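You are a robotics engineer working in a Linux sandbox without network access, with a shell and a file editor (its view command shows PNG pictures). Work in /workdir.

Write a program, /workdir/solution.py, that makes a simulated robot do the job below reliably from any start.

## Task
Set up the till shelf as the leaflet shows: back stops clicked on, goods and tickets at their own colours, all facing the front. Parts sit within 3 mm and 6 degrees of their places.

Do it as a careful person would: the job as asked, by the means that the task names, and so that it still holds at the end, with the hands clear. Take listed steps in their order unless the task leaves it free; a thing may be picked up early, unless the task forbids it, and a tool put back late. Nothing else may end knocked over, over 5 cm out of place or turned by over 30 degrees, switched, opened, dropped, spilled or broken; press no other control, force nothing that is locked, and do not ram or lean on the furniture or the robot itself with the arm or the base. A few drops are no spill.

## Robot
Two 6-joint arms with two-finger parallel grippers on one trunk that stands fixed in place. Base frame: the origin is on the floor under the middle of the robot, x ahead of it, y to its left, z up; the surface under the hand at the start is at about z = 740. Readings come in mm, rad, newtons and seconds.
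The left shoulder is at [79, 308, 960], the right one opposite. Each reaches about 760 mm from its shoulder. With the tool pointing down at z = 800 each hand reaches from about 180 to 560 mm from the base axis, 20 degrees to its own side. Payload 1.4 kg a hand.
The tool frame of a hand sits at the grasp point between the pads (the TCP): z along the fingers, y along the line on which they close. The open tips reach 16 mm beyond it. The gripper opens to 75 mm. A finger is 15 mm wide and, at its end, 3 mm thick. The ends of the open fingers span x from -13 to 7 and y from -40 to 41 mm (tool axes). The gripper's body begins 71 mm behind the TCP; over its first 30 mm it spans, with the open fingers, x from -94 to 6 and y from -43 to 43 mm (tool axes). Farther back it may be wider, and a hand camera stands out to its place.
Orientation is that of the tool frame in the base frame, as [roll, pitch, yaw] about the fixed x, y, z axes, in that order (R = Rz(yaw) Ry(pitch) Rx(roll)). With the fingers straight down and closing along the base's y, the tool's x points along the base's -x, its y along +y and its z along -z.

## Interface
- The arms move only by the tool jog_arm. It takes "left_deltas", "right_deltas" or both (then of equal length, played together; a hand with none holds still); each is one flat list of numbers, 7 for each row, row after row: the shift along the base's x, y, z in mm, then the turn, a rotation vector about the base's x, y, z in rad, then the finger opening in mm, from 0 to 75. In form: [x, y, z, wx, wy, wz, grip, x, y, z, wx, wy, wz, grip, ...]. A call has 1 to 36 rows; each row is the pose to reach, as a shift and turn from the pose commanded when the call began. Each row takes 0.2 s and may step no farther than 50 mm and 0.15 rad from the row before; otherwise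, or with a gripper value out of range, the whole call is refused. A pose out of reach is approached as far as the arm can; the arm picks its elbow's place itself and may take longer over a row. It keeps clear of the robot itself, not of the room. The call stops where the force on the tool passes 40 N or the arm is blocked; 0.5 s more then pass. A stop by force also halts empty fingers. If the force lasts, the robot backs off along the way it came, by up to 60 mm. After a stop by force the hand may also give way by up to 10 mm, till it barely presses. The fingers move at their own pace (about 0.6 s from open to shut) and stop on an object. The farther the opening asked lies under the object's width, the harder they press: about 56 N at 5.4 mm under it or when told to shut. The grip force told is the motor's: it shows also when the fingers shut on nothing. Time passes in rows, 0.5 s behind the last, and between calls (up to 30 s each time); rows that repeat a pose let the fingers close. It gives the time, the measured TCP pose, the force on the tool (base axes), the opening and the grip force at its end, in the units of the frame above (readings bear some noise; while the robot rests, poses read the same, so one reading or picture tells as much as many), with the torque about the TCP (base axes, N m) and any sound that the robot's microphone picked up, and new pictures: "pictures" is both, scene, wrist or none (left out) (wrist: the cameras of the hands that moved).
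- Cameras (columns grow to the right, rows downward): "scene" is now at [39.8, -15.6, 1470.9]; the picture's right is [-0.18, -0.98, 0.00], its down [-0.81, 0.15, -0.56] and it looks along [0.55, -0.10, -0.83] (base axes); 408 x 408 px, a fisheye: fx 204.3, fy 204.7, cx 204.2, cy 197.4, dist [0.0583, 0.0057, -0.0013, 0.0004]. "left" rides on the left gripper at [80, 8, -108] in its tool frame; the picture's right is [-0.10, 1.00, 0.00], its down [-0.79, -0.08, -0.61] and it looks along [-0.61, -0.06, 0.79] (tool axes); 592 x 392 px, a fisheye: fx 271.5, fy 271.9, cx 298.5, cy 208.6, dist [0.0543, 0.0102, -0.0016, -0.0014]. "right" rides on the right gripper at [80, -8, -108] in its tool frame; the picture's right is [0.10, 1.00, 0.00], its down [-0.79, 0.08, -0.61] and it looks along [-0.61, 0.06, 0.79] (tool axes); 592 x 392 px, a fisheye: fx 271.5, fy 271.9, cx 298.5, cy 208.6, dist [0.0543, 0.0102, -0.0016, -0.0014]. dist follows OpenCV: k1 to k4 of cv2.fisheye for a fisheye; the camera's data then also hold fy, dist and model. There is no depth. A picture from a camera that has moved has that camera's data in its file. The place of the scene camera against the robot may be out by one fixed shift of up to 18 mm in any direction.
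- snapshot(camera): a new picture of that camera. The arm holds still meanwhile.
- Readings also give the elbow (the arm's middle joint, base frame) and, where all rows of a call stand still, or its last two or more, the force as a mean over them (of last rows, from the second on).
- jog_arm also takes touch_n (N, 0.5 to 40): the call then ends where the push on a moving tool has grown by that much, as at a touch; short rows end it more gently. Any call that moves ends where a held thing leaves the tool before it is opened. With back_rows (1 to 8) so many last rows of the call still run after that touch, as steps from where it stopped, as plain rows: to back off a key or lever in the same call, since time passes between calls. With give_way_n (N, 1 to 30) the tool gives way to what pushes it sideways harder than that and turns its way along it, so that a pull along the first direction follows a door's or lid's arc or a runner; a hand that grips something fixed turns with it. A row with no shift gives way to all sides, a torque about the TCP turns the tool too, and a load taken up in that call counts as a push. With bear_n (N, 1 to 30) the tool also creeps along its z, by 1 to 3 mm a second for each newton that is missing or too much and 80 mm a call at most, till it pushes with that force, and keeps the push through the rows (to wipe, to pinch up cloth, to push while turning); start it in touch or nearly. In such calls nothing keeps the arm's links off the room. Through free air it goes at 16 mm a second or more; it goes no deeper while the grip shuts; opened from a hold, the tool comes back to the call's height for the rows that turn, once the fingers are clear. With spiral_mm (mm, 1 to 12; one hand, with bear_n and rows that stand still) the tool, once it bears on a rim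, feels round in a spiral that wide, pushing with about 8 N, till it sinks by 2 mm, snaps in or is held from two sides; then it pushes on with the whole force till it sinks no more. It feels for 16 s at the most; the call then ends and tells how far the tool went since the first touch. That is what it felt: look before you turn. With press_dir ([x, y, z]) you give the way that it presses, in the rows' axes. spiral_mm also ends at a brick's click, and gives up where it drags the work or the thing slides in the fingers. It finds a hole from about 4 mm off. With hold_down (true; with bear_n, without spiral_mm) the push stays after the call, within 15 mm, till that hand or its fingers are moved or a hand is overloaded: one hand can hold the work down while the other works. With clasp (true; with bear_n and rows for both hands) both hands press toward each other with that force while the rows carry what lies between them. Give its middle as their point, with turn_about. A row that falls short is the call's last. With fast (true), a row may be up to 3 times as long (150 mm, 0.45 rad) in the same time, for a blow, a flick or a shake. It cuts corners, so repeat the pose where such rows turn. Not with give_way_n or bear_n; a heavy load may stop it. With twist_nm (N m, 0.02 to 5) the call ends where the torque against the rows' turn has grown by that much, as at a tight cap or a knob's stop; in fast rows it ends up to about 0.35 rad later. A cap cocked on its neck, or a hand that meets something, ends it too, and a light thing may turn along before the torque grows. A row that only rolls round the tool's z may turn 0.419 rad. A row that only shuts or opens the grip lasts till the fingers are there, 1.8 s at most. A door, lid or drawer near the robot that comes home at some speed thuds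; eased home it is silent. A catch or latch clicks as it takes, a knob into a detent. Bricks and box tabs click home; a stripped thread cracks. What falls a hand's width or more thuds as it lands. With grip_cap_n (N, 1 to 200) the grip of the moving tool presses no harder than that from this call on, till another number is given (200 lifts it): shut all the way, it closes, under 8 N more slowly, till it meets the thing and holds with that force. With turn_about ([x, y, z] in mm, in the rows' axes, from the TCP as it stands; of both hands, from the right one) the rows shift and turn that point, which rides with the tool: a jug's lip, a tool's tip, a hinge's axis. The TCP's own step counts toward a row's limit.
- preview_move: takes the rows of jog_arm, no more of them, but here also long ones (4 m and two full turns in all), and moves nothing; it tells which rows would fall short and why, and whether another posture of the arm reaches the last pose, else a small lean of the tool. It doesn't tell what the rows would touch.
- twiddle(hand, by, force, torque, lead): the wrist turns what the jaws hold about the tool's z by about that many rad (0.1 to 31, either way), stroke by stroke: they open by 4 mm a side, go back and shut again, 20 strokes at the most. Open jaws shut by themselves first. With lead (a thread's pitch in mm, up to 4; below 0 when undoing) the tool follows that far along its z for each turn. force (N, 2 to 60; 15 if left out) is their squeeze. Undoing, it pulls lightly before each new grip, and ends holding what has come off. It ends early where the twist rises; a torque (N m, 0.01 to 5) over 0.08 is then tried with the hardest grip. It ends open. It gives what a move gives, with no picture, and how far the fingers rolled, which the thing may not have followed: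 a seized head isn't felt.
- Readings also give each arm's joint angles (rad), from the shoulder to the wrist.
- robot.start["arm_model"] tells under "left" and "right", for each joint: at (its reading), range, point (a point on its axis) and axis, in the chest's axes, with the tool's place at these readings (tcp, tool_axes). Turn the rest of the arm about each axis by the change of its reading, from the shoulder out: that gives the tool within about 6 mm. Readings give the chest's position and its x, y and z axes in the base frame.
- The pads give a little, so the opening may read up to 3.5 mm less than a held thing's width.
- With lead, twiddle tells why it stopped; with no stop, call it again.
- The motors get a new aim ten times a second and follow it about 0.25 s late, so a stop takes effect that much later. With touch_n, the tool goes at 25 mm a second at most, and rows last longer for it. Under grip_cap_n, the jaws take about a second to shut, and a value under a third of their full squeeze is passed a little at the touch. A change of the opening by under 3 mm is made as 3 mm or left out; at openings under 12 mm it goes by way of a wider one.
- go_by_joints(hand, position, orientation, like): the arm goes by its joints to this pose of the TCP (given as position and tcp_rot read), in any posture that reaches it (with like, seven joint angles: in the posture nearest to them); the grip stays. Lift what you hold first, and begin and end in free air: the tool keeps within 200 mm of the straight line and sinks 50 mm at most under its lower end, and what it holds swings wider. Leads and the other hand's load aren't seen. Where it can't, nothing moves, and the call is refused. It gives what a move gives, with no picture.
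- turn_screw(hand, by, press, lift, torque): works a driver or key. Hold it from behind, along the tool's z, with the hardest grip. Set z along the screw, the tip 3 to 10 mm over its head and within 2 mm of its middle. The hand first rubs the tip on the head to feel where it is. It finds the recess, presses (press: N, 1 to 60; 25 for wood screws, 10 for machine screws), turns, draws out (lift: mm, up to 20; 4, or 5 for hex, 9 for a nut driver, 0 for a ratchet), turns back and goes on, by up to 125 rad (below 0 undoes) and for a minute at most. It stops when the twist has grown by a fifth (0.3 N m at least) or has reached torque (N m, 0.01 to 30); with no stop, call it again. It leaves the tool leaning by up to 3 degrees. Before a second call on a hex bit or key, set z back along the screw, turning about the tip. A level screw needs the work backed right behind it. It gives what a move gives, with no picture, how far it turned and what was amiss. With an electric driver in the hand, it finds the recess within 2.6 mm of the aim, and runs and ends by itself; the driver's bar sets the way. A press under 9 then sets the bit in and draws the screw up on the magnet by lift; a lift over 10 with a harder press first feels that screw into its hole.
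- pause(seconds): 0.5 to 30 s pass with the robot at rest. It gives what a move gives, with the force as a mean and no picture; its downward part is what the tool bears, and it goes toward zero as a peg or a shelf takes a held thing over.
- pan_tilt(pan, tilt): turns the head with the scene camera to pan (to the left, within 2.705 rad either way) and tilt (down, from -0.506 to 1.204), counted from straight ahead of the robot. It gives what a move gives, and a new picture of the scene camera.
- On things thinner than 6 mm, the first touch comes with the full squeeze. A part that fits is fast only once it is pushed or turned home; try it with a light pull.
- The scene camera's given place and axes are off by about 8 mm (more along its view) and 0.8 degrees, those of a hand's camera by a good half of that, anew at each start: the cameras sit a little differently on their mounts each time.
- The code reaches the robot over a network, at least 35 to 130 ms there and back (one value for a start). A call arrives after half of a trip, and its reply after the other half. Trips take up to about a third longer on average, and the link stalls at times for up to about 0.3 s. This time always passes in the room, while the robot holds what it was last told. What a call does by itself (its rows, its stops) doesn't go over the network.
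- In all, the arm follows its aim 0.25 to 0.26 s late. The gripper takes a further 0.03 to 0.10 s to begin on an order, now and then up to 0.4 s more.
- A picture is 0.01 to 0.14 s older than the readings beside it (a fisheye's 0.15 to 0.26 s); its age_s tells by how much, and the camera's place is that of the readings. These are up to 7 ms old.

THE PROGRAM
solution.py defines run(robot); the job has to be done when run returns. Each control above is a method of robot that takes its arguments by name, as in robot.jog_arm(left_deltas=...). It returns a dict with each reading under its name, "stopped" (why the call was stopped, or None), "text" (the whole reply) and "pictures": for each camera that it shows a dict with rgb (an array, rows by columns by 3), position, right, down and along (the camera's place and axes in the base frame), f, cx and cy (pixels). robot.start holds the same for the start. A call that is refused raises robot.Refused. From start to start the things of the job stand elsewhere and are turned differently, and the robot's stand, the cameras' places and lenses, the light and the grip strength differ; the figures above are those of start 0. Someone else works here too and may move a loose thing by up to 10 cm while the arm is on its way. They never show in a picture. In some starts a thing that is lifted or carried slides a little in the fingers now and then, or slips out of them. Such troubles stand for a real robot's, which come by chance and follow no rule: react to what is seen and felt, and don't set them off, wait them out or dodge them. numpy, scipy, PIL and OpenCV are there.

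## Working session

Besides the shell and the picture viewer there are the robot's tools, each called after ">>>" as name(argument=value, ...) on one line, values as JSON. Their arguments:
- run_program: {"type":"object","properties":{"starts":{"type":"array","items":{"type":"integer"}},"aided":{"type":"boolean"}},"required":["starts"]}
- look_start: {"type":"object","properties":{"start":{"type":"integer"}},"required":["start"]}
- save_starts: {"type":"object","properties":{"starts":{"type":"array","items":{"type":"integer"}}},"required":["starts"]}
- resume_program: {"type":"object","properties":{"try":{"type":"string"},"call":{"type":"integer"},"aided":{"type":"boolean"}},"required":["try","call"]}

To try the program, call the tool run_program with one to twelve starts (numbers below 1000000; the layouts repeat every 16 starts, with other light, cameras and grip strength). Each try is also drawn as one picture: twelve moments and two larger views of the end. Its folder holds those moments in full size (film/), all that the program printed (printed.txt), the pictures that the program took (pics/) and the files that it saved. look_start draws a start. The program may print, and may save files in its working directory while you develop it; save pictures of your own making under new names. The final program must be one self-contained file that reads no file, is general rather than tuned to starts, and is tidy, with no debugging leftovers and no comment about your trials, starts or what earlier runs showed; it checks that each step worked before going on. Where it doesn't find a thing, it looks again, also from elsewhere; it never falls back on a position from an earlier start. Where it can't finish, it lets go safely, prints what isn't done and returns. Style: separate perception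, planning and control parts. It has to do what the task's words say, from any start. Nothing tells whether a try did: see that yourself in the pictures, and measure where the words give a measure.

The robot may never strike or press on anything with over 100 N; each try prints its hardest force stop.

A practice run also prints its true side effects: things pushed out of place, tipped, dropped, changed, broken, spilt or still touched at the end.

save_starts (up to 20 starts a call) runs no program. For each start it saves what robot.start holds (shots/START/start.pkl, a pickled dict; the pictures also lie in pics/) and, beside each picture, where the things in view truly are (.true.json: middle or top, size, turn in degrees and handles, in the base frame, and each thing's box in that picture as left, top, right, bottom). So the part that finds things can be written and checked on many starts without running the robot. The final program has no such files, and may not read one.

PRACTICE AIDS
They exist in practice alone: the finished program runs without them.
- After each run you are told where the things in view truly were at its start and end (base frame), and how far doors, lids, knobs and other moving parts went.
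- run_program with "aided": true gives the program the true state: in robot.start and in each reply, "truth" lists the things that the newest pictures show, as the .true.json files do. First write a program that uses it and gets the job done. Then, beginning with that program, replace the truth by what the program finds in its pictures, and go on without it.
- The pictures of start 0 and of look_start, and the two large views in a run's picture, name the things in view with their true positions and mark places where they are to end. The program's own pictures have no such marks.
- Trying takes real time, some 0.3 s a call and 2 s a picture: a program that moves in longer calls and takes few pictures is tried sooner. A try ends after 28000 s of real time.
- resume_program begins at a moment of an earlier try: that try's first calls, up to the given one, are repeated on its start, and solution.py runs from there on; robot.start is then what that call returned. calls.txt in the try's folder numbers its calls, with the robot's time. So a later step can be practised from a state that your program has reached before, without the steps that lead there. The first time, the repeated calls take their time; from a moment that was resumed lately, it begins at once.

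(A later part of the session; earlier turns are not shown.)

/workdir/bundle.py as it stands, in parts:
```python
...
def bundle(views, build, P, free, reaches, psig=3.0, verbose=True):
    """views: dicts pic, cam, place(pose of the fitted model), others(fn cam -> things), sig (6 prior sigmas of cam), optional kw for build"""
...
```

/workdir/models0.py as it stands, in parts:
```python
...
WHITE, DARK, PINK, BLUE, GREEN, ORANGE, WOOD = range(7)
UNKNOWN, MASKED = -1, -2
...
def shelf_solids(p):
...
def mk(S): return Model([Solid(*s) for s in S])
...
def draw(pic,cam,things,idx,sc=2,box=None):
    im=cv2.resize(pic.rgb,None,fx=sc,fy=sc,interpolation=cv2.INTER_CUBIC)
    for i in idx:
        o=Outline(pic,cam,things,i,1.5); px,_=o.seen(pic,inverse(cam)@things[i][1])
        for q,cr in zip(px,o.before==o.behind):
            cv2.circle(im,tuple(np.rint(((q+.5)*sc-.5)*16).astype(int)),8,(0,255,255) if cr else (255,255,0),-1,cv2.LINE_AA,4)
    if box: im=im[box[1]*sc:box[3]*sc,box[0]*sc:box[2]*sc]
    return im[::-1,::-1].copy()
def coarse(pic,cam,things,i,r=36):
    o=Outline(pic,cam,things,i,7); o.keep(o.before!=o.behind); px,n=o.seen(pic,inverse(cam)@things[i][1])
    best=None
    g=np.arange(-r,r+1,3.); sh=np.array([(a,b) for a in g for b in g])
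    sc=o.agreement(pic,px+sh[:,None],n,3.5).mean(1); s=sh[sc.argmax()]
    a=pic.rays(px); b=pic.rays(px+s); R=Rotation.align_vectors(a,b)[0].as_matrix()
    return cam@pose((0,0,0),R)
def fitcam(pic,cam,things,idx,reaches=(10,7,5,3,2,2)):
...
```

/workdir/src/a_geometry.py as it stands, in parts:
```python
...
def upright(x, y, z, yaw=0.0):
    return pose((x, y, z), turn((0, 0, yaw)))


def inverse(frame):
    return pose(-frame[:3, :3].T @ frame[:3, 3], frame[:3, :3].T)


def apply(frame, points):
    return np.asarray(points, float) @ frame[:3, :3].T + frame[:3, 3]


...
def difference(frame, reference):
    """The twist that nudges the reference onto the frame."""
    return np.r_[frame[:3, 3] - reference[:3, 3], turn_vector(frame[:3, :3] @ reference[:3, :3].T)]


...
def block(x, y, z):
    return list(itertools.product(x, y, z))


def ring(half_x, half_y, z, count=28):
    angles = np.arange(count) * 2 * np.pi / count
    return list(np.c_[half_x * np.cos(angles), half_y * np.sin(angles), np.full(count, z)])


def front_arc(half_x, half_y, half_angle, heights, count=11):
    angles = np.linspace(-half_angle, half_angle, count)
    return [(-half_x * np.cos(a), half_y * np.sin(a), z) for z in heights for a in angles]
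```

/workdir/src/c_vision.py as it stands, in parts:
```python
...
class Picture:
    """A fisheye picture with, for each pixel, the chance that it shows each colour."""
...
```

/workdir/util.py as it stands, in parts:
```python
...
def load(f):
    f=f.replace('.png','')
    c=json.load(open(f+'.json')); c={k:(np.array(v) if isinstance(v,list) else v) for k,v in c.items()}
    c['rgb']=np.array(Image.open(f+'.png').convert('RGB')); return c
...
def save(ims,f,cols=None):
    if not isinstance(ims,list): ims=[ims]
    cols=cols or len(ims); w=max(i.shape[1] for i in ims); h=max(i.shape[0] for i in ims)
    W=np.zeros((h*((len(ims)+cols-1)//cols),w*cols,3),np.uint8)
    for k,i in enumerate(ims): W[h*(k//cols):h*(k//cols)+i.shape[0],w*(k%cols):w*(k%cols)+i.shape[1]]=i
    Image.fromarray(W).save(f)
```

View /workdir/tmp/a.png

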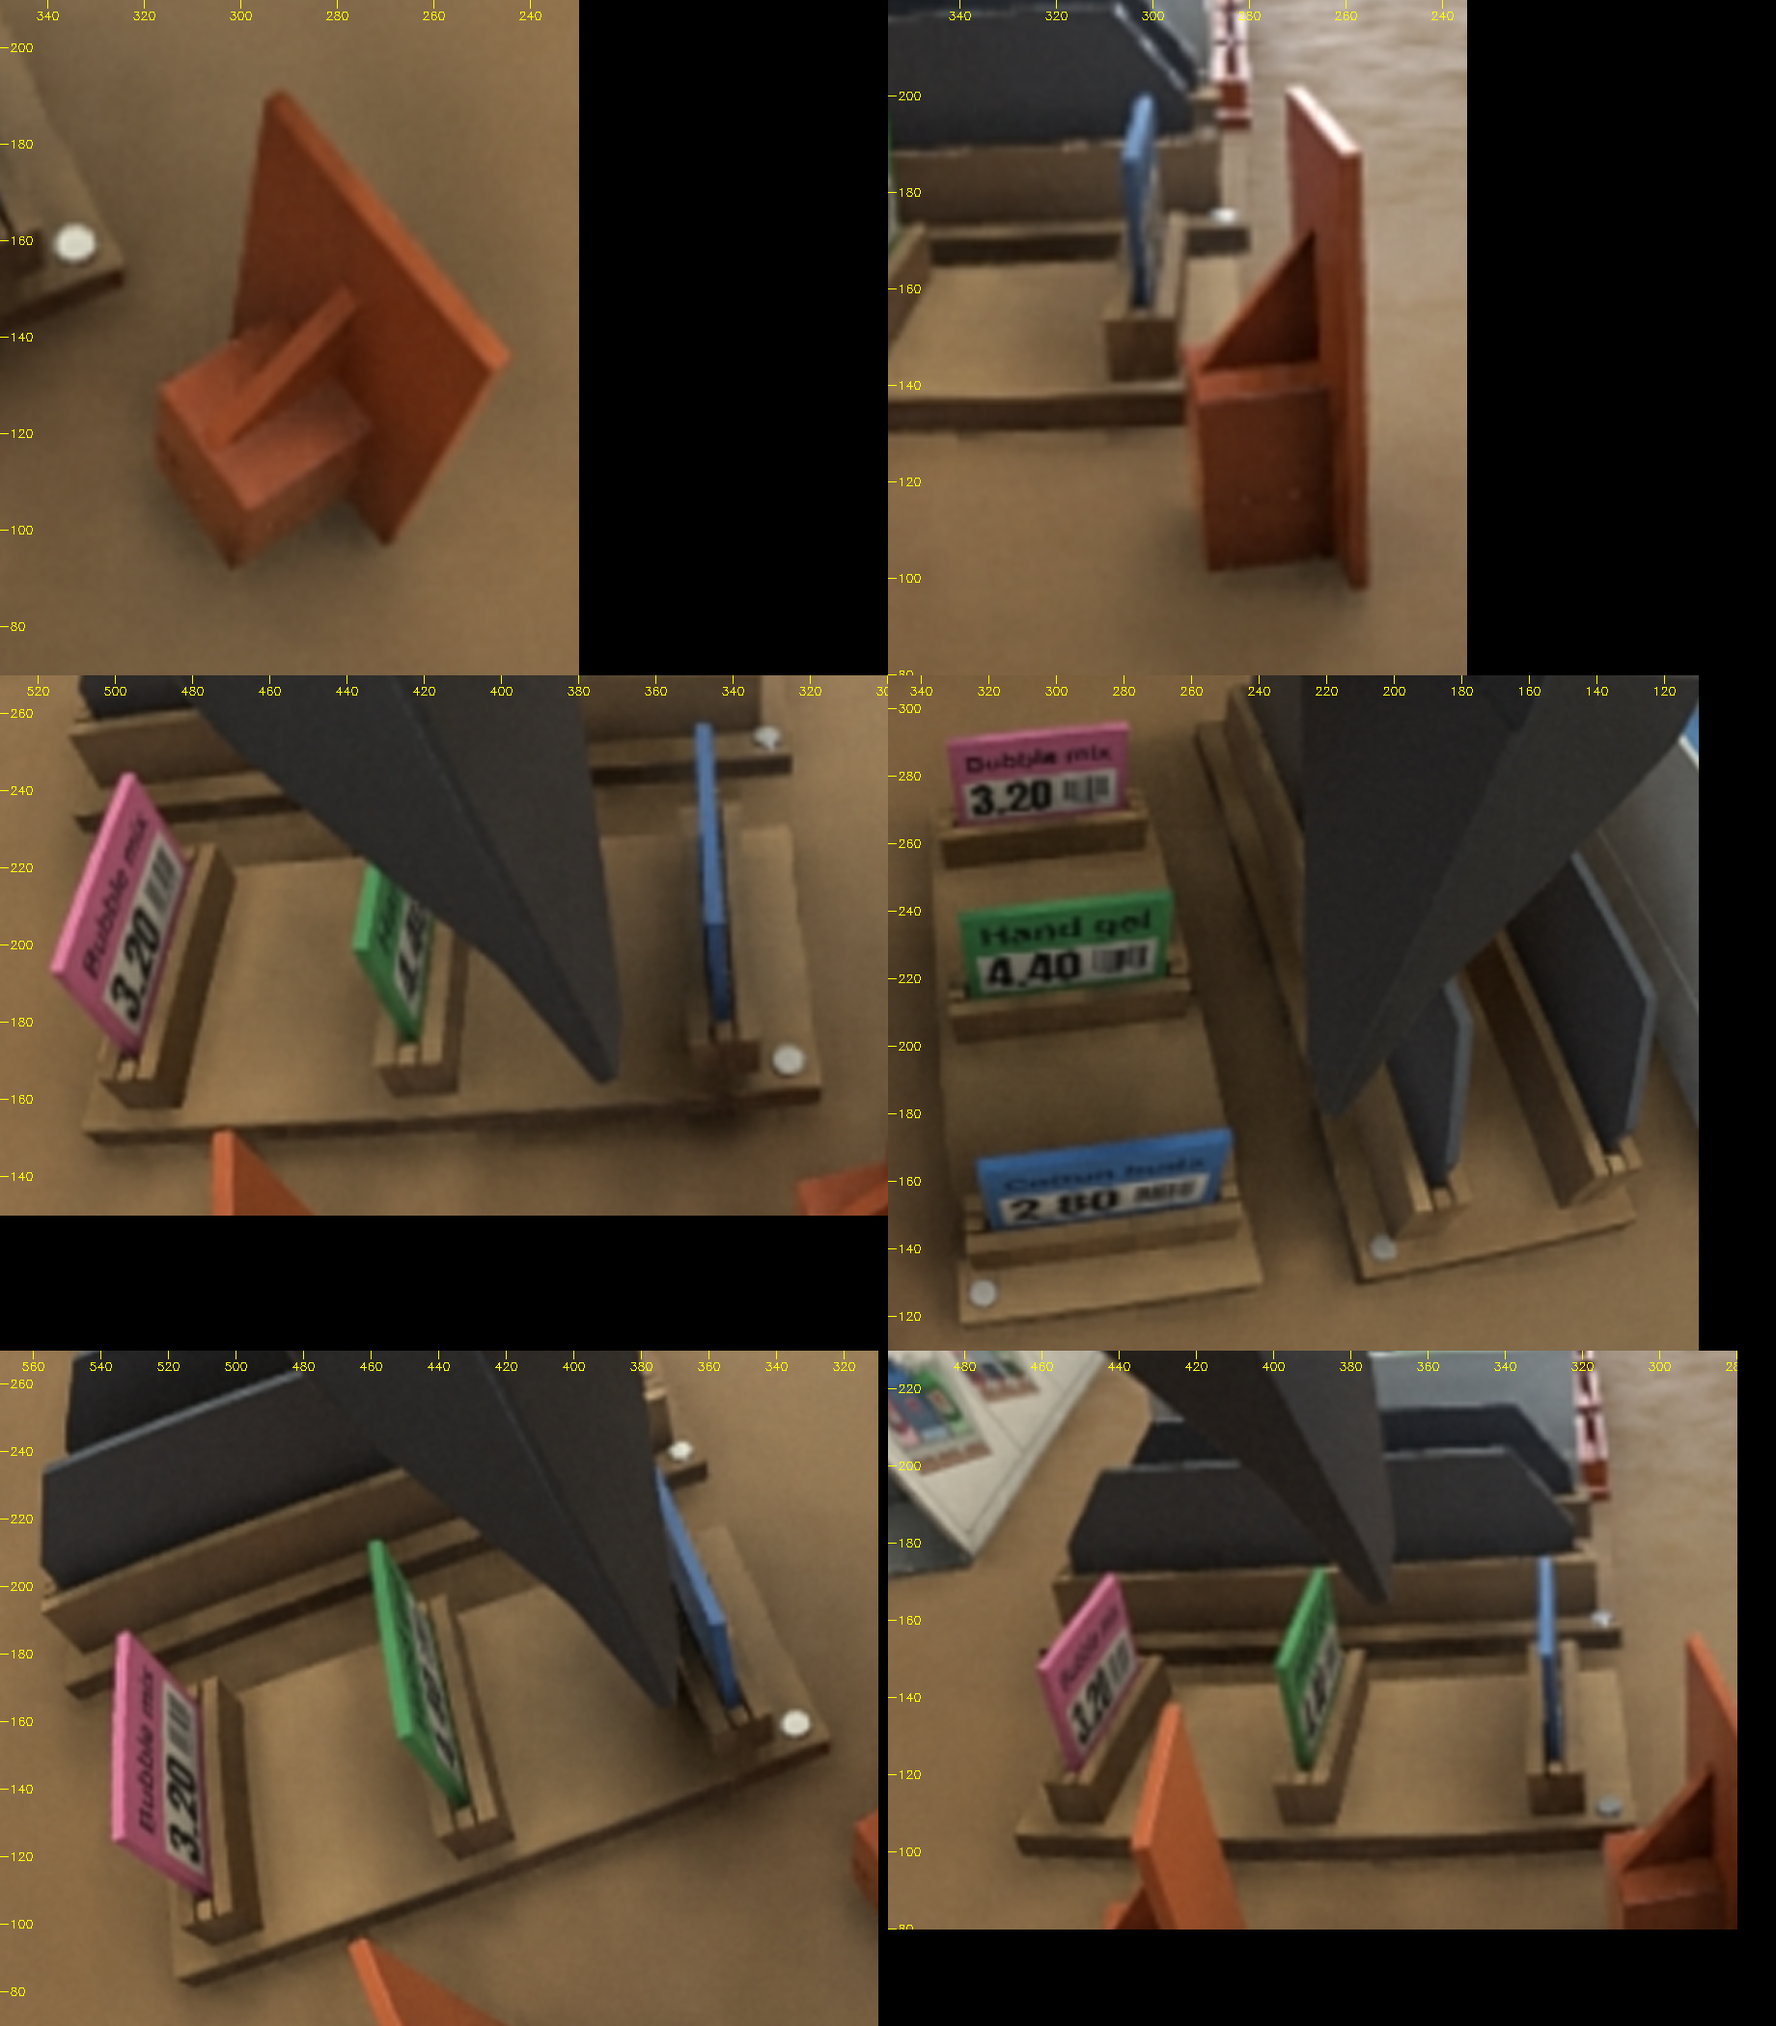

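View /workdir/tmp/b.png

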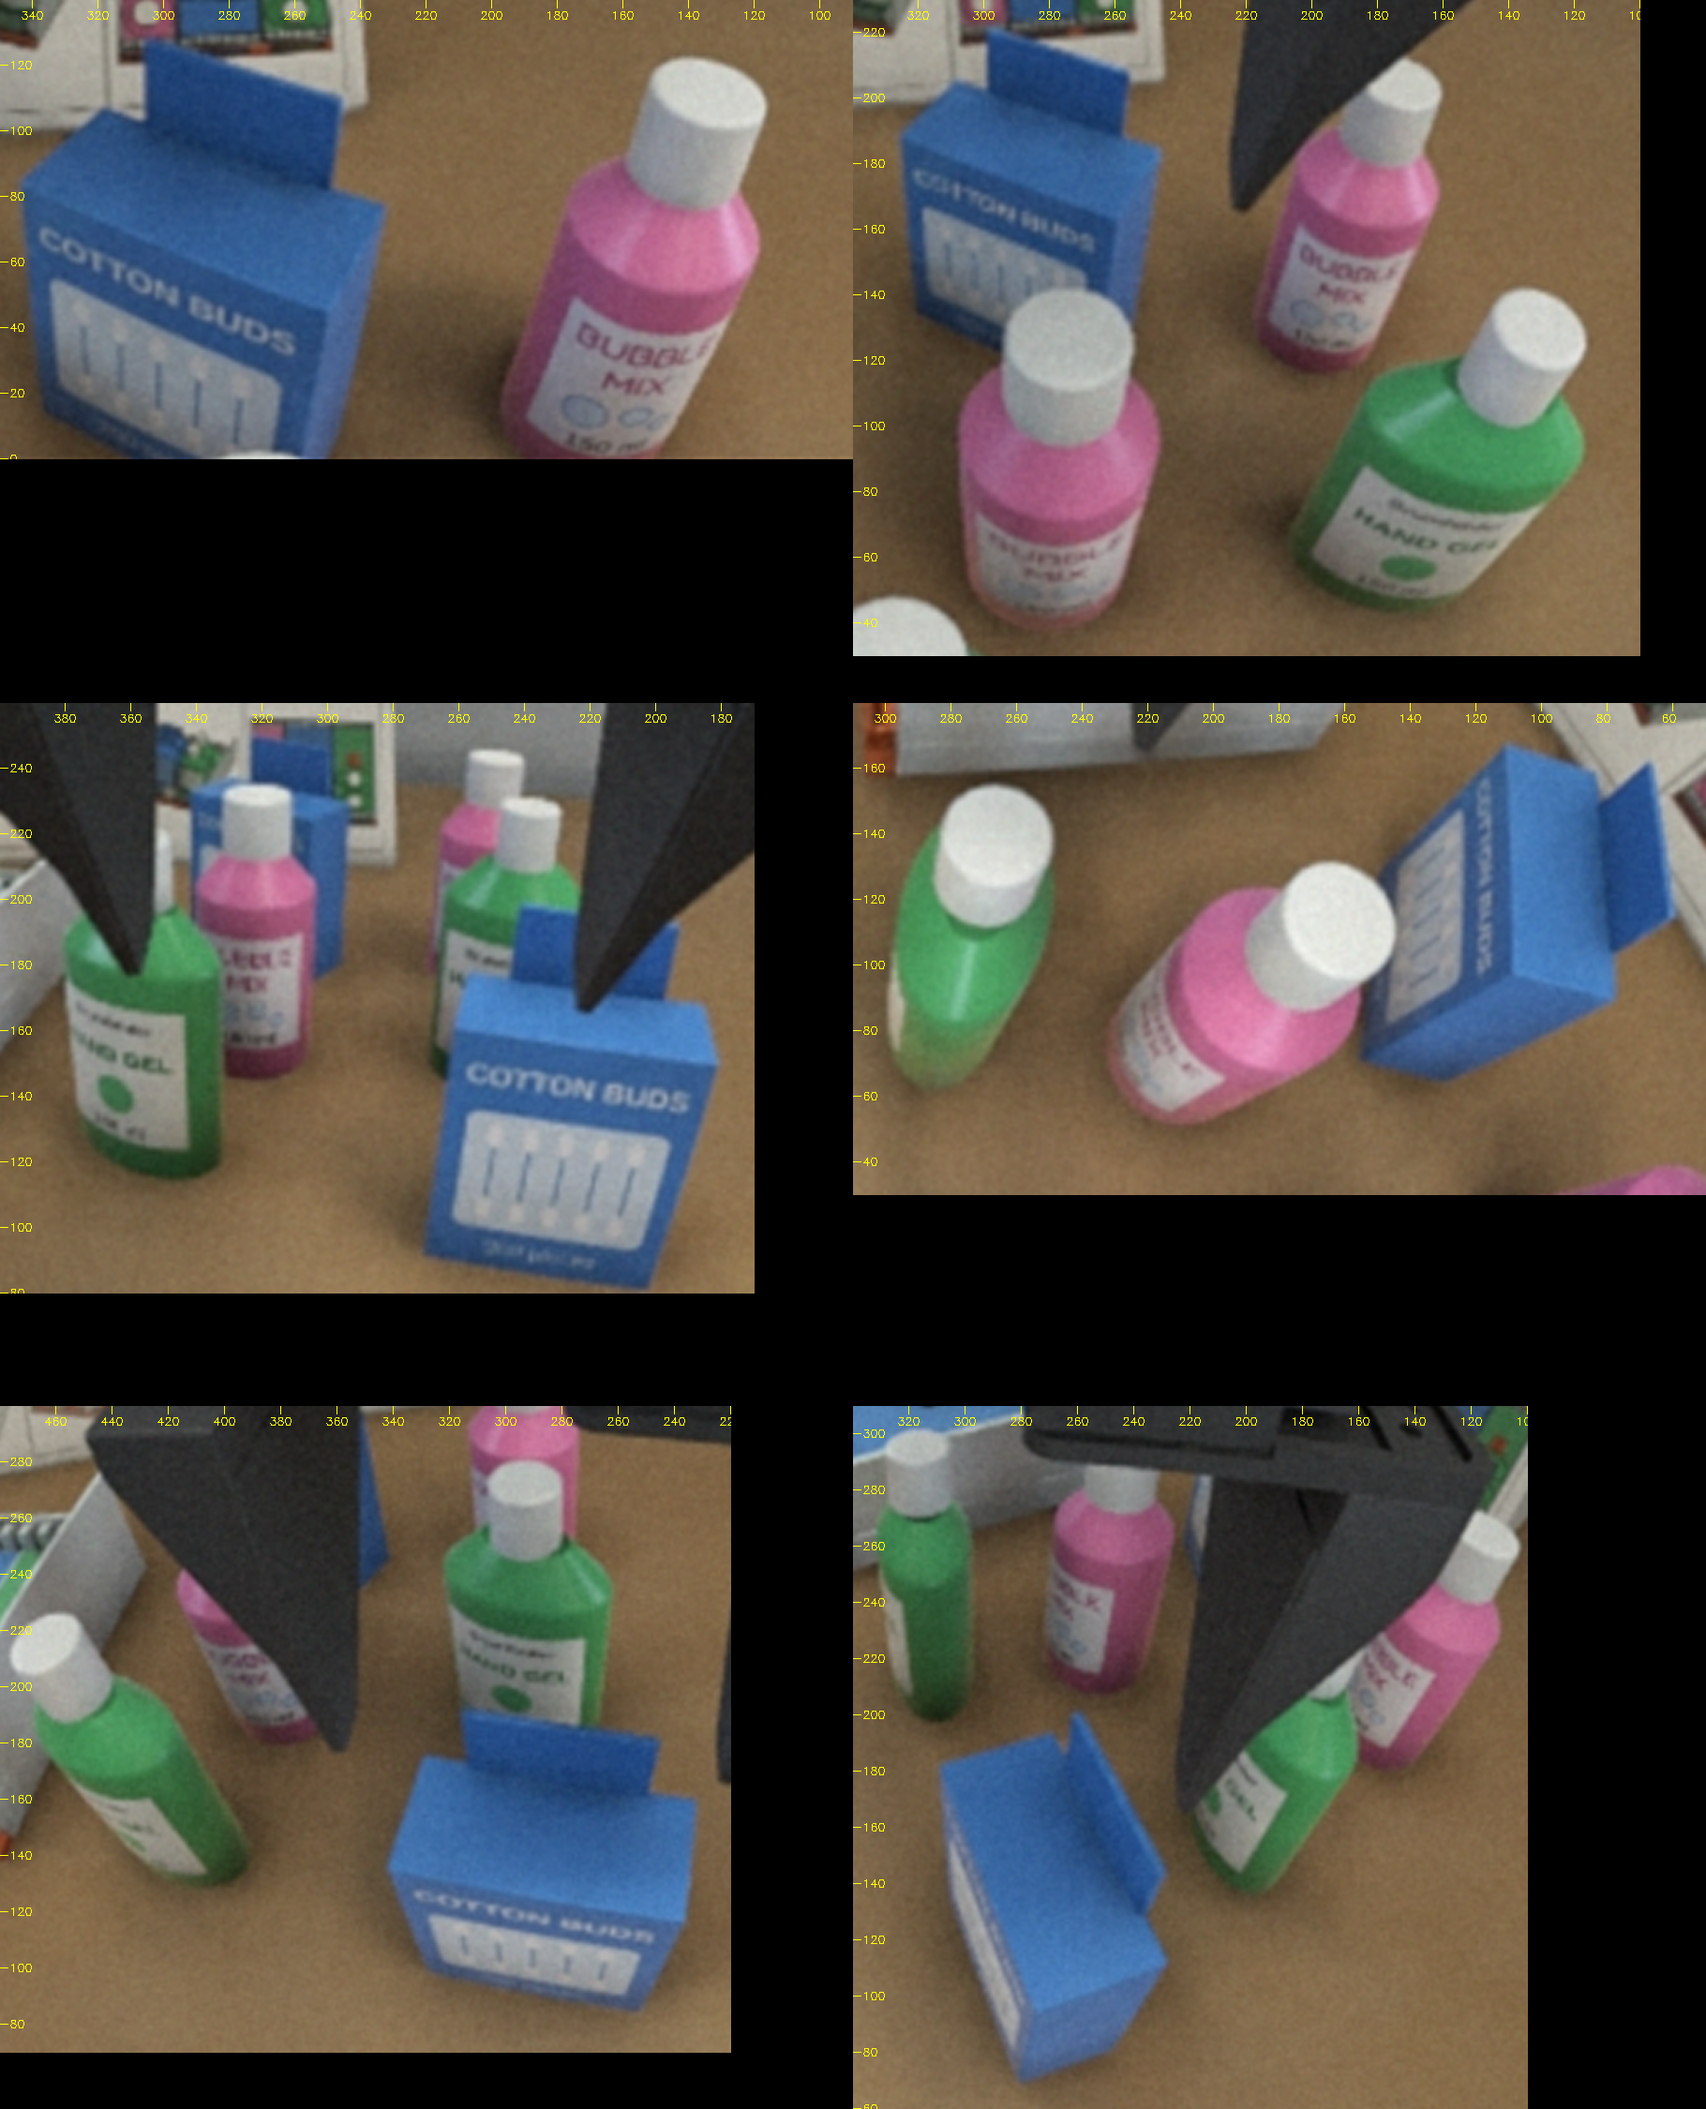

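```bash
cd /workdir; cat > parts0.py <<'E'
from bundle import *; import pickle, json
SHP,CAMS=pickle.load(open('/workdir/tmp/shelf2.pkl','rb')); FPP,FCAM=pickle.load(open('/workdir/tmp/fing.pkl','rb'))
PP=dict(s_x0=-11.5,s_x1=-8.5,s_w=20,s_h=68,s_bx=11.5,s_bw=10,s_bh=27,s_gx=10,s_gw=1.5,s_gh=48,
 p_r=25,p_h=82,p_nr=15,p_nh=98,p_cr=14,p_top=122,p_la=55,p_l0=12,p_l1=68,
 g_rx=19,g_ry=31.5,g_h=86,g_nx=12,g_ny=16,g_nh=102,g_cr=12.5,g_top=126,g_la=45,g_l0=12,g_l1=72,
 b_x=18,b_y=38.5,b_h=96,b_t0=16.5,b_ty=23,b_top=118,b_ly=31,b_l0=17,b_l1=62,
 t_t=1.5,t_w=24,t_z0=8,t_top=50,t_lw=21,t_l0=21,t_l1=36,t_dx=0,t_dy=0,
 k_x0=-97,k_x1=60,k_w=32,k_h=7,k_o=6,k_top=22,k_ww=28,
 d_l=83,d_t=1.5,d_top=63,d_tl=65,d_sh=36,d_dx=0,d_dy=0,
 r_l=95,r_y0=145,r_y1=217,r_h=7,r_o=6,r_top=30,r_wl=87,dz=0)
def stop(g): return [(block((g.s_x0,g.s_x1),(-g.s_w,g.s_w),(0,g.s_h)),ORANGE),(block((g.s_x1,g.s_bx),(-g.s_bw,g.s_bw),(0,g.s_bh)),ORANGE),
  (block((g.s_x1,g.s_gx),(-g.s_gw,g.s_gw),(g.s_bh,))+block((g.s_x1,),(-g.s_gw,g.s_gw),(g.s_gh,)),ORANGE)]
def pink(g): return [(ring(g.p_r,g.p_r,0)+ring(g.p_r,g.p_r,g.p_h)+ring(g.p_nr,g.p_nr,g.p_nh),PINK),(ring(g.p_cr,g.p_cr,g.p_nh)+ring(g.p_cr,g.p_cr,g.p_top),WHITE),(front_arc(g.p_r+.3,g.p_r+.3,g.p_la*DEG,(g.p_l0,g.p_l1)),WHITE)]
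def green(g): return [(ring(g.g_rx,g.g_ry,0)+ring(g.g_rx,g.g_ry,g.g_h)+ring(g.g_nx,g.g_ny,g.g_nh),GREEN),(ring(g.g_cr,g.g_cr,g.g_nh)+ring(g.g_cr,g.g_cr,g.g_top),WHITE),(front_arc(g.g_rx+.3,g.g_ry+.3,g.g_la*DEG,(g.g_l0,g.g_l1)),WHITE)]
def box(g): return [(block((-g.b_x,g.b_x),(-g.b_y,g.b_y),(0,g.b_h)),BLUE),(block((g.b_t0,g.b_x),(-g.b_ty,g.b_ty),(g.b_h,g.b_top)),BLUE),(block((-g.b_x-.1,-g.b_x+1),(-g.b_ly,g.b_ly),(g.b_l0,g.b_l1)),WHITE)]
def ticket(g,c): return [(block((-g.t_t,g.t_t),(-g.t_w,g.t_w),(g.t_z0,g.t_top)),c),(block((-g.t_t-.1,0),(-g.t_lw,g.t_lw),(g.t_l0,g.t_l1)),WHITE)]
def divider(g): return [(block((-g.d_l,g.d_l),(-g.d_t,g.d_t),(8,g.d_sh))+block((-g.d_tl,g.d_tl),(-g.d_t,g.d_t),(g.d_top,)),DARK)]
def racks(g):
    S=[(block((g.k_x0,g.k_x1),(275-g.k_w,275+g.k_w),(0,g.k_h)),WOOD),(block((-g.r_l,g.r_l),(g.r_y0,g.r_y1),(0,g.r_h)),WOOD)]
    for x in (-75,-15,45): S.append((block((x-g.k_o,x+g.k_o),(275-g.k_ww,275+g.k_ww),(g.k_h,g.k_top)),WOOD))
    for y in (157,203): S.append((block((-g.r_wl,g.r_wl),(y-g.r_o,y+g.r_o),(g.r_h,g.r_top)),WOOD))
    return S
def at(S,T): return [(apply(T,np.array(s[0],float)),)+tuple(s[1:]) for s in S]
def fingers(p,opening,colour=DARK):
    g=type('P',(),p); S=[]
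    for s in (-1,1):
        h=opening/2+g.gap
        tip=[(x,s*(h+t),g.tz) for x in (g.tx0,g.tx1) for t in (0,g.tt)]
        kink=[(x,s*(h+t),g.kz) for x in (g.kx0,g.kx1) for t in (0,g.kt)]
        base=[(g.bx0,s*h,g.bz),(g.bx0,s*(h+g.bt0),g.bz),(g.bx1,s*h,g.bz),(g.bx1,s*(h+g.bt),g.bz)]
        S+=[(tip+kink,colour),(kink+base,colour)]
    return S
TR=json.load(open('/workdir/shots/0/pics/000_scene.true.json'))['things']
KIND={'back stop':stop,'bubble mix bottle':pink,'hand gel bottle':green,'cotton bud box':box}
LO=[t for t in TR if t['name'] in KIND]
for i,t in enumerate(LO): PP.update({f'o{i}x':t['centre'][0],f'o{i}y':t['centre'][1],f'o{i}a':t['yaw']+90})
def world(P):
    g=type('P',(),P); S=at(shelf_solids(SHP),upright(540,-50,740+g.dz))+at(racks(g),upright(540,-50,740))
    for x,c in ((-75,BLUE),(-15,GREEN),(45,PINK)): S+=at(ticket(g,c),upright(540+x+g.t_dx,225+g.t_dy,740))
    for y in (107,153): S+=at(divider(g),upright(540+g.d_dx,y+g.d_dy,740))
    for i,t in enumerate(LO): S+=at(KIND[t['name']](g),upright(P[f'o{i}x'],P[f'o{i}y'],740,P[f'o{i}a']*DEG))
    return S
FI=mk(fingers({**FPP,'tt':5,'kt':10,'tx0':-8,'tx1':9,'kx0':-28,'kx1':9,'bx1':10,'bt':30,'tz':18.5,'gap':-1.5},75,MASKED)+[(block((-94,14),(-80,80),(-110,-48)),MASKED)])
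E
cat > tmp/t5.py <<'E'
import sys; sys.path.insert(0,'/workdir')
from parts0 import *; import glob,time
np.set_printoptions(precision=1,suppress=True,linewidth=170)
names=[f[:-4] for f in sorted(glob.glob('runs/004_start0/pics/*t.png'))][4:]+['runs/003_start0/pics/%03d_left'%k for k in (17,19,21,23,24)]
W=mk(world(PP)); V=[]
for f in names:
    pic=Picture(util.load(f)); side=f.split('_')[-1]; cam=pic.reported
    oth=lambda cam,s=side:[(FI,cam@inverse(FCAM[s]))]
    th=lambda cam:[(W,np.eye(4))]+oth(cam)
    for k in range(2): cam=coarse(pic,cam,th(cam),0,36 if k==0 else 9)
    cam,e,n=fitcam(pic,cam,th(cam),[0],(12,9,7,5,4)); cam,e,n=fitcam(pic,cam,th(cam),[0],(4,3,3)); d=difference(cam,pic.reported)
    print(f[-9:],d[:3],d[3:]/DEG,'%.2f %d'%(e,n),end=' | '); V.append((f,cam))
pickle.dump(V,open('tmp/wc.pkl','wb'))
E
time python tmp/t5.py
```

```text
007_right [-6.9  0.4  2.9] [ 1.1 -1.1  0.4] 0.43 615 | 009_right [-8.9  3.1  2.6] [ 1.6 -0.7  0.9] 0.38 703 | 010_right [-9.8  2.9  2.1] [ 1.6 -0.6  0.5] 0.41 594 | 011_right [-6.6  3.5  3. ] [ 1.3 -1.3  0.2] 0.43 764 | 012_right [-5.4  3.6  4.1] [ 1.4 -1.2 -0. ] 0.46 641 | 014_right [-4.4  4.   5.4] [ 1.5 -0.6 -0.2] 0.45 631 | 015_right [-5.2  2.5  3.9] [ 1.3 -1.  -0.4] 0.51 406 | 016_right [-3.7  1.2  3.4] [ 1.2 -1.4 -0.6] 0.57 297 | 017_right [-9.9  1.1  2.2] [ 1.3 -0.4  0.5] 0.47 580 | 019_right [-11.8   3.3   2.3] [ 1.2 -0.6  0.9] 0.43 559 | 020_right [-9.   1.5  3. ] [ 1.8 -1.5  0.1] 0.37 554 | 021_right [-7.1 -5.4  1.5] [ 2.  -0.9  0.1] 0.41 299 | 023_right [-5.8 -8.4  1.4] [ 2.  -0.9  0.1] 0.44 248 | 024_right [-5.2 -7.2  1.2] [ 2.5 -0.5  0.4] 0.40 294 | 025_right [-6.5  3.8  5.6] [ 1.6 -0.5  0.5] 0.48 531 | 027_right [-3.8  2.4  5. ] [ 1.2 -1.8 -0.6] 0.48 488 | 028_right [-7.   3.4  5.8] [ 1.2 -1.4  0.2] 0.45 537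 | 029_right [-10.7   3.3   4.2] [ 1.  -1.4  0.8] 0.44 287 | 031_right [-4.1  3.   4.4] [ 1.1 -2.1 -0.6] 0.51 319 | 032_right [-9.6  1.6 11. ] [ 0.7 -1.1 -1.2] 0.67 88 | 034_right [-7.5 -1.1  4.5] [ 1.7 -1.1 -0.2] 0.48 227 | 035_right [-9.8  3.8  4.6] [ 0.6 -2.1  0.7] 0.52 402 | 037_right [-10.    4.2   1.6] [ 0.4 -2.7  0.3] 0.56 295 | 038_right [-5.9  1.5 -3.7] [ 1.4 -3.9 -0.8] 0.45 157 | /039_left [13.3  3.5 -2.5] [ 0.3  2.6 -2.6] 0.51 213 | /041_left [15.5  4.5 -2.6] [ 0.3  2.7 -2.5] 0.62 182 | /042_left [  8.7  -8.4 -10.5] [ 0.3  2.6 -2.2] 0.41 137 | /044_left [ 8.6 -9.  -9.1] [ 0.8  2.8 -2.7] 0.49 146 | /045_left [  5.8  -9.5 -10.4] [ 0.6  2.7 -2.3] 0.49 178 | /046_left [  9.3 -15.2  -5.1] [-0.5  1.1 -2.4] 0.42 181 | /048_left [ 11.  -17.   -1.4] [-0.2  0.7 -2.3] 0.44 196 | /049_left [  9.1 -15.4  -4.4] [-0.4  0.8 -2.1] 0.46 205 | /050_left [  6.  -14.3  -2.6] [ 1.1  0.5 -2.5] 0.61 190 | /052_left [  5.9 -11.5  -3.2] [ 1.9  1.  -2.3] 0.49 186 | /053_left [ 9.7 -4.6 -4.5] [ 2.9  1.  -2.1] 0.35 413 | /054_left [13.2 -5.1 -3.9] [ 2.7  1.3 -2.5] 0.31 320 | /056_left [14.6  9.7 -4.9] [ 2.4  2.2 -3.1] 0.48 569 | /057_left [14.4  7.8 -6.6] [ 1.7  2.2 -2.4] 0.40 383 | /058_left [13.5  5.5 -5.3] [ 0.9  2.8 -2.4] 0.46 229 | /017_left [11.9  4.1 -1.1] [ 1.1  3.5 -2.4] 0.51 275 | /019_left [9.5 2.9 0.4] [ 2.1  3.5 -1.4] 0.51 160 | /021_left [14.2  5.4 -1.9] [ 1.7  2.4 -2.5] 0.49 378 | /023_left [13.4  6.6 -3.4] [ 2.4  2.3 -2.9] 0.45 514 | /024_left [11.8 -9.9 -0.7] [ 1.9  1.8 -1.8] 0.52 252 | 
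real	1m6.960s
user	1m4.570s
sys	0m1.015s
```

```bash
cd /workdir; cat > tmp/t6.py <<'E'
import sys; sys.path.insert(0,'/workdir')
from parts0 import *; import glob,time, parts0
np.set_printoptions(precision=1,suppress=True,linewidth=170)
V=[dict(name=f,pic=Picture(util.load(f)),cam=c,place=np.eye(4),others=(lambda cam,s=f.split('_')[-1]:[(FI,cam@inverse(FCAM[s]))]),sig=[20]*3+[.1]*3) for f,c in pickle.load(open('tmp/wc.pkl','rb'))]
P=dict(PP); free=[k for k in P if k not in ('t_z0','b_t0')]
P=bundle(V,world,P,free,[7,6,5,5,4,4,3,3],psig=6)
P=bundle(V,world,P,free,[3,2.5,2,2,1.5,1.5],psig=3)
pickle.dump((P,{v['name']:v['cam'] for v in V}),open('tmp/world.pkl','wb'))
W=mk(world(P)); D={v['name'][-9:].strip('/'):v for v in V}
util.save([draw(D[k]['pic'],D[k]['cam'],[(W,np.eye(4))]+D[k]['others'](D[k]['cam']),[0],3,b) for k,b in (('028_right',(90,30,390,240)),('045_left',(240,0,570,240)),('058_left',(110,70,440,310)),('035_right',(130,70,460,260)))],'tmp/a.png',2)
E
time python tmp/t6.py
```

```text
reach 7 rms 0.885 w 28577; reach 6 rms 0.554 w 30099; reach 5 rms 0.486 w 29928; reach 5 rms 0.501 w 30390; reach 4 rms 0.433 w 29528; reach 4 rms 0.425 w 29516; reach 3 rms 0.375 w 28610; reach 3 rms 0.371 w 28694; 
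s_x0=-11.59(2.27), s_x1=-8.87(2.27), s_w=19.84(0.04), s_h=68.07(0.10), s_bx=11.08(2.27), s_bw=10.04(0.07), s_bh=29.65(0.17), s_gx=10.69(2.30), s_gw=0.90(0.62), s_gh=51.89(0.82), p_r=24.83(0.06), p_h=81.66(0.38), p_nr=13.90(0.12), p_nh=97.44(0.11), p_cr=14.01(0.07), p_top=120.87(0.15), p_la=55.01(0.32), p_l0=16.79(0.18), p_l1=67.46(0.14), g_rx=18.48(0.10), g_ry=31.01(0.08), g_h=85.73(0.39), g_nx=11.71(0.20), g_ny=15.45(0.88), g_nh=101.64(0.13), g_cr=11.94(0.07), g_top=124.86(0.19), g_la=55.59(0.22), g_l0=14.66(0.15), g_l1=71.44(0.12), b_x=17.80(0.06), b_y=38.29(0.05), b_h=91.26(0.13), b_ty=24.91(0.08), b_top=117.07(0.14), b_ly=30.98(0.06), b_l0=17.49(0.11), b_l1=63.75(0.10), t_t=1.31(0.03), t_w=24.12(0.05), t_top=50.22(0.10), t_lw=21.46(0.08), t_l0=18.94(1.65), t_l1=36.76(0.12), t_dx=-0.31(0.07), t_dy=0.84(0.10), k_x0=-110.72(0.45), k_x1=56.55(3.03), k_w=31.62(0.20), k_h=18.93(0.34), k_o=5.48(1.23), k_top=21.08(1.11), k_ww=31.86(2.06), d_l=83.77(0.11), d_t=0.26(0.04), d_top=61.85(0.09), d_tl=65.52(0.13), d_sh=36.15(0.24), d_dx=0.18(0.08), d_dy=1.54(0.06), r_l=87.34(0.30), r_y0=147.93(0.36), r_y1=212.55(0.27), r_h=6.27(0.59), r_o=4.70(0.30), r_top=28.18(0.51), r_wl=90.61(0.25), dz=1.98(0.08), o0x=539.45(0.10), o0y=-269.27(0.10), o0a=5.22(0.34), o1x=639.48(0.19), o1y=-370.80(0.18), o1a=-12.55(0.50), o2x=637.19(0.11), o2y=-255.93(0.09), o2a=-24.83(0.12), o3x=435.57(0.12), o3y=-390.72(0.17), o3a=-7.40(0.13), o4x=464.94(0.08), o4y=-242.99(0.09), o4a=-18.92(0.17), o5x=540.22(0.14), o5y=-378.46(0.17), o5a=-16.09(0.31), o6x=442.26(2.25), o6y=296.59(0.34), o6a=8.04(0.12), o7x=539.73(2.24), o7y=313.14(0.39), o7a=9.48(0.13), o8x=727.55(2.26), o8y=273.46(0.27), o8a=-5.64(0.35)
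reach 3 rms 0.369 w 28648; reach 2.5 rms 0.406 w 32080; reach 2 rms 0.352 w 30942; reach 2 rms 0.356 w 31068; reach 1.5 rms 0.310 w 28873; reach 1.5 rms 0.309 w 28799; 
s_x0=-11.61(1.14), s_x1=-8.83(1.14), s_w=19.88(0.04), s_h=68.04(0.09), s_bx=11.12(1.14), s_bw=10.01(0.06), s_bh=29.65(0.15), s_gx=10.54(1.17), s_gw=1.20(0.16), s_gh=51.22(0.52), p_r=24.84(0.07), p_h=81.71(0.39), p_nr=13.94(0.13), p_nh=97.56(0.11), p_cr=14.05(0.07), p_top=120.84(0.13), p_la=54.99(0.32), p_l0=16.85(0.19), p_l1=67.56(0.15), g_rx=18.53(0.10), g_ry=31.05(0.09), g_h=85.25(0.32), g_nx=11.65(0.20), g_ny=15.63(0.27), g_nh=101.69(0.13), g_cr=11.94(0.06), g_top=124.87(0.16), g_la=55.48(0.23), g_l0=14.70(0.16), g_l1=71.52(0.12), b_x=17.87(0.05), b_y=38.32(0.05), b_h=90.98(0.11), b_ty=24.90(0.09), b_top=117.10(0.14), b_ly=30.98(0.07), b_l0=17.53(0.12), b_l1=63.84(0.10), t_t=1.43(0.02), t_w=24.04(0.05), t_top=50.11(0.10), t_lw=21.45(0.09), t_l0=20.78(0.16), t_l1=37.20(0.12), t_dx=-0.39(0.07), t_dy=0.64(0.09), k_x0=-112.29(0.59), k_x1=56.77(2.62), k_w=30.94(0.16), k_h=20.47(0.24), k_o=7.22(0.46), k_top=20.85(0.30), k_ww=30.70(0.52), d_l=83.81(0.13), d_t=0.08(0.08), d_top=61.95(0.10), d_tl=65.48(0.14), d_sh=35.93(0.28), d_dx=0.15(0.09), d_dy=1.27(0.06), r_l=87.64(0.27), r_y0=149.25(0.32), r_y1=211.52(0.22), r_h=8.83(0.24), r_o=7.22(0.12), r_top=28.05(0.16), r_wl=89.64(0.12), dz=1.97(0.08), o0x=539.42(0.11), o0y=-269.24(0.10), o0a=5.21(0.34), o1x=639.37(0.20), o1y=-370.69(0.19), o1a=-12.56(0.50), o2x=637.18(0.11), o2y=-255.89(0.09), o2a=-24.85(0.12), o3x=435.56(0.12), o3y=-390.73(0.17), o3a=-7.39(0.12), o4x=464.99(0.08), o4y=-242.99(0.09), o4a=-18.92(0.18), o5x=540.23(0.14), o5y=-378.44(0.18), o5a=-16.05(0.32), o6x=442.23(1.13), o6y=296.35(0.19), o6a=7.96(0.11), o7x=539.72(1.12), o7y=312.88(0.22), o7a=9.55(0.12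), o8x=727.54(1.14), o8y=273.23(0.18), o8a=-5.48(0.35)
real	2m13.650s
user	3m11.534s
sys	0m4.874s
```

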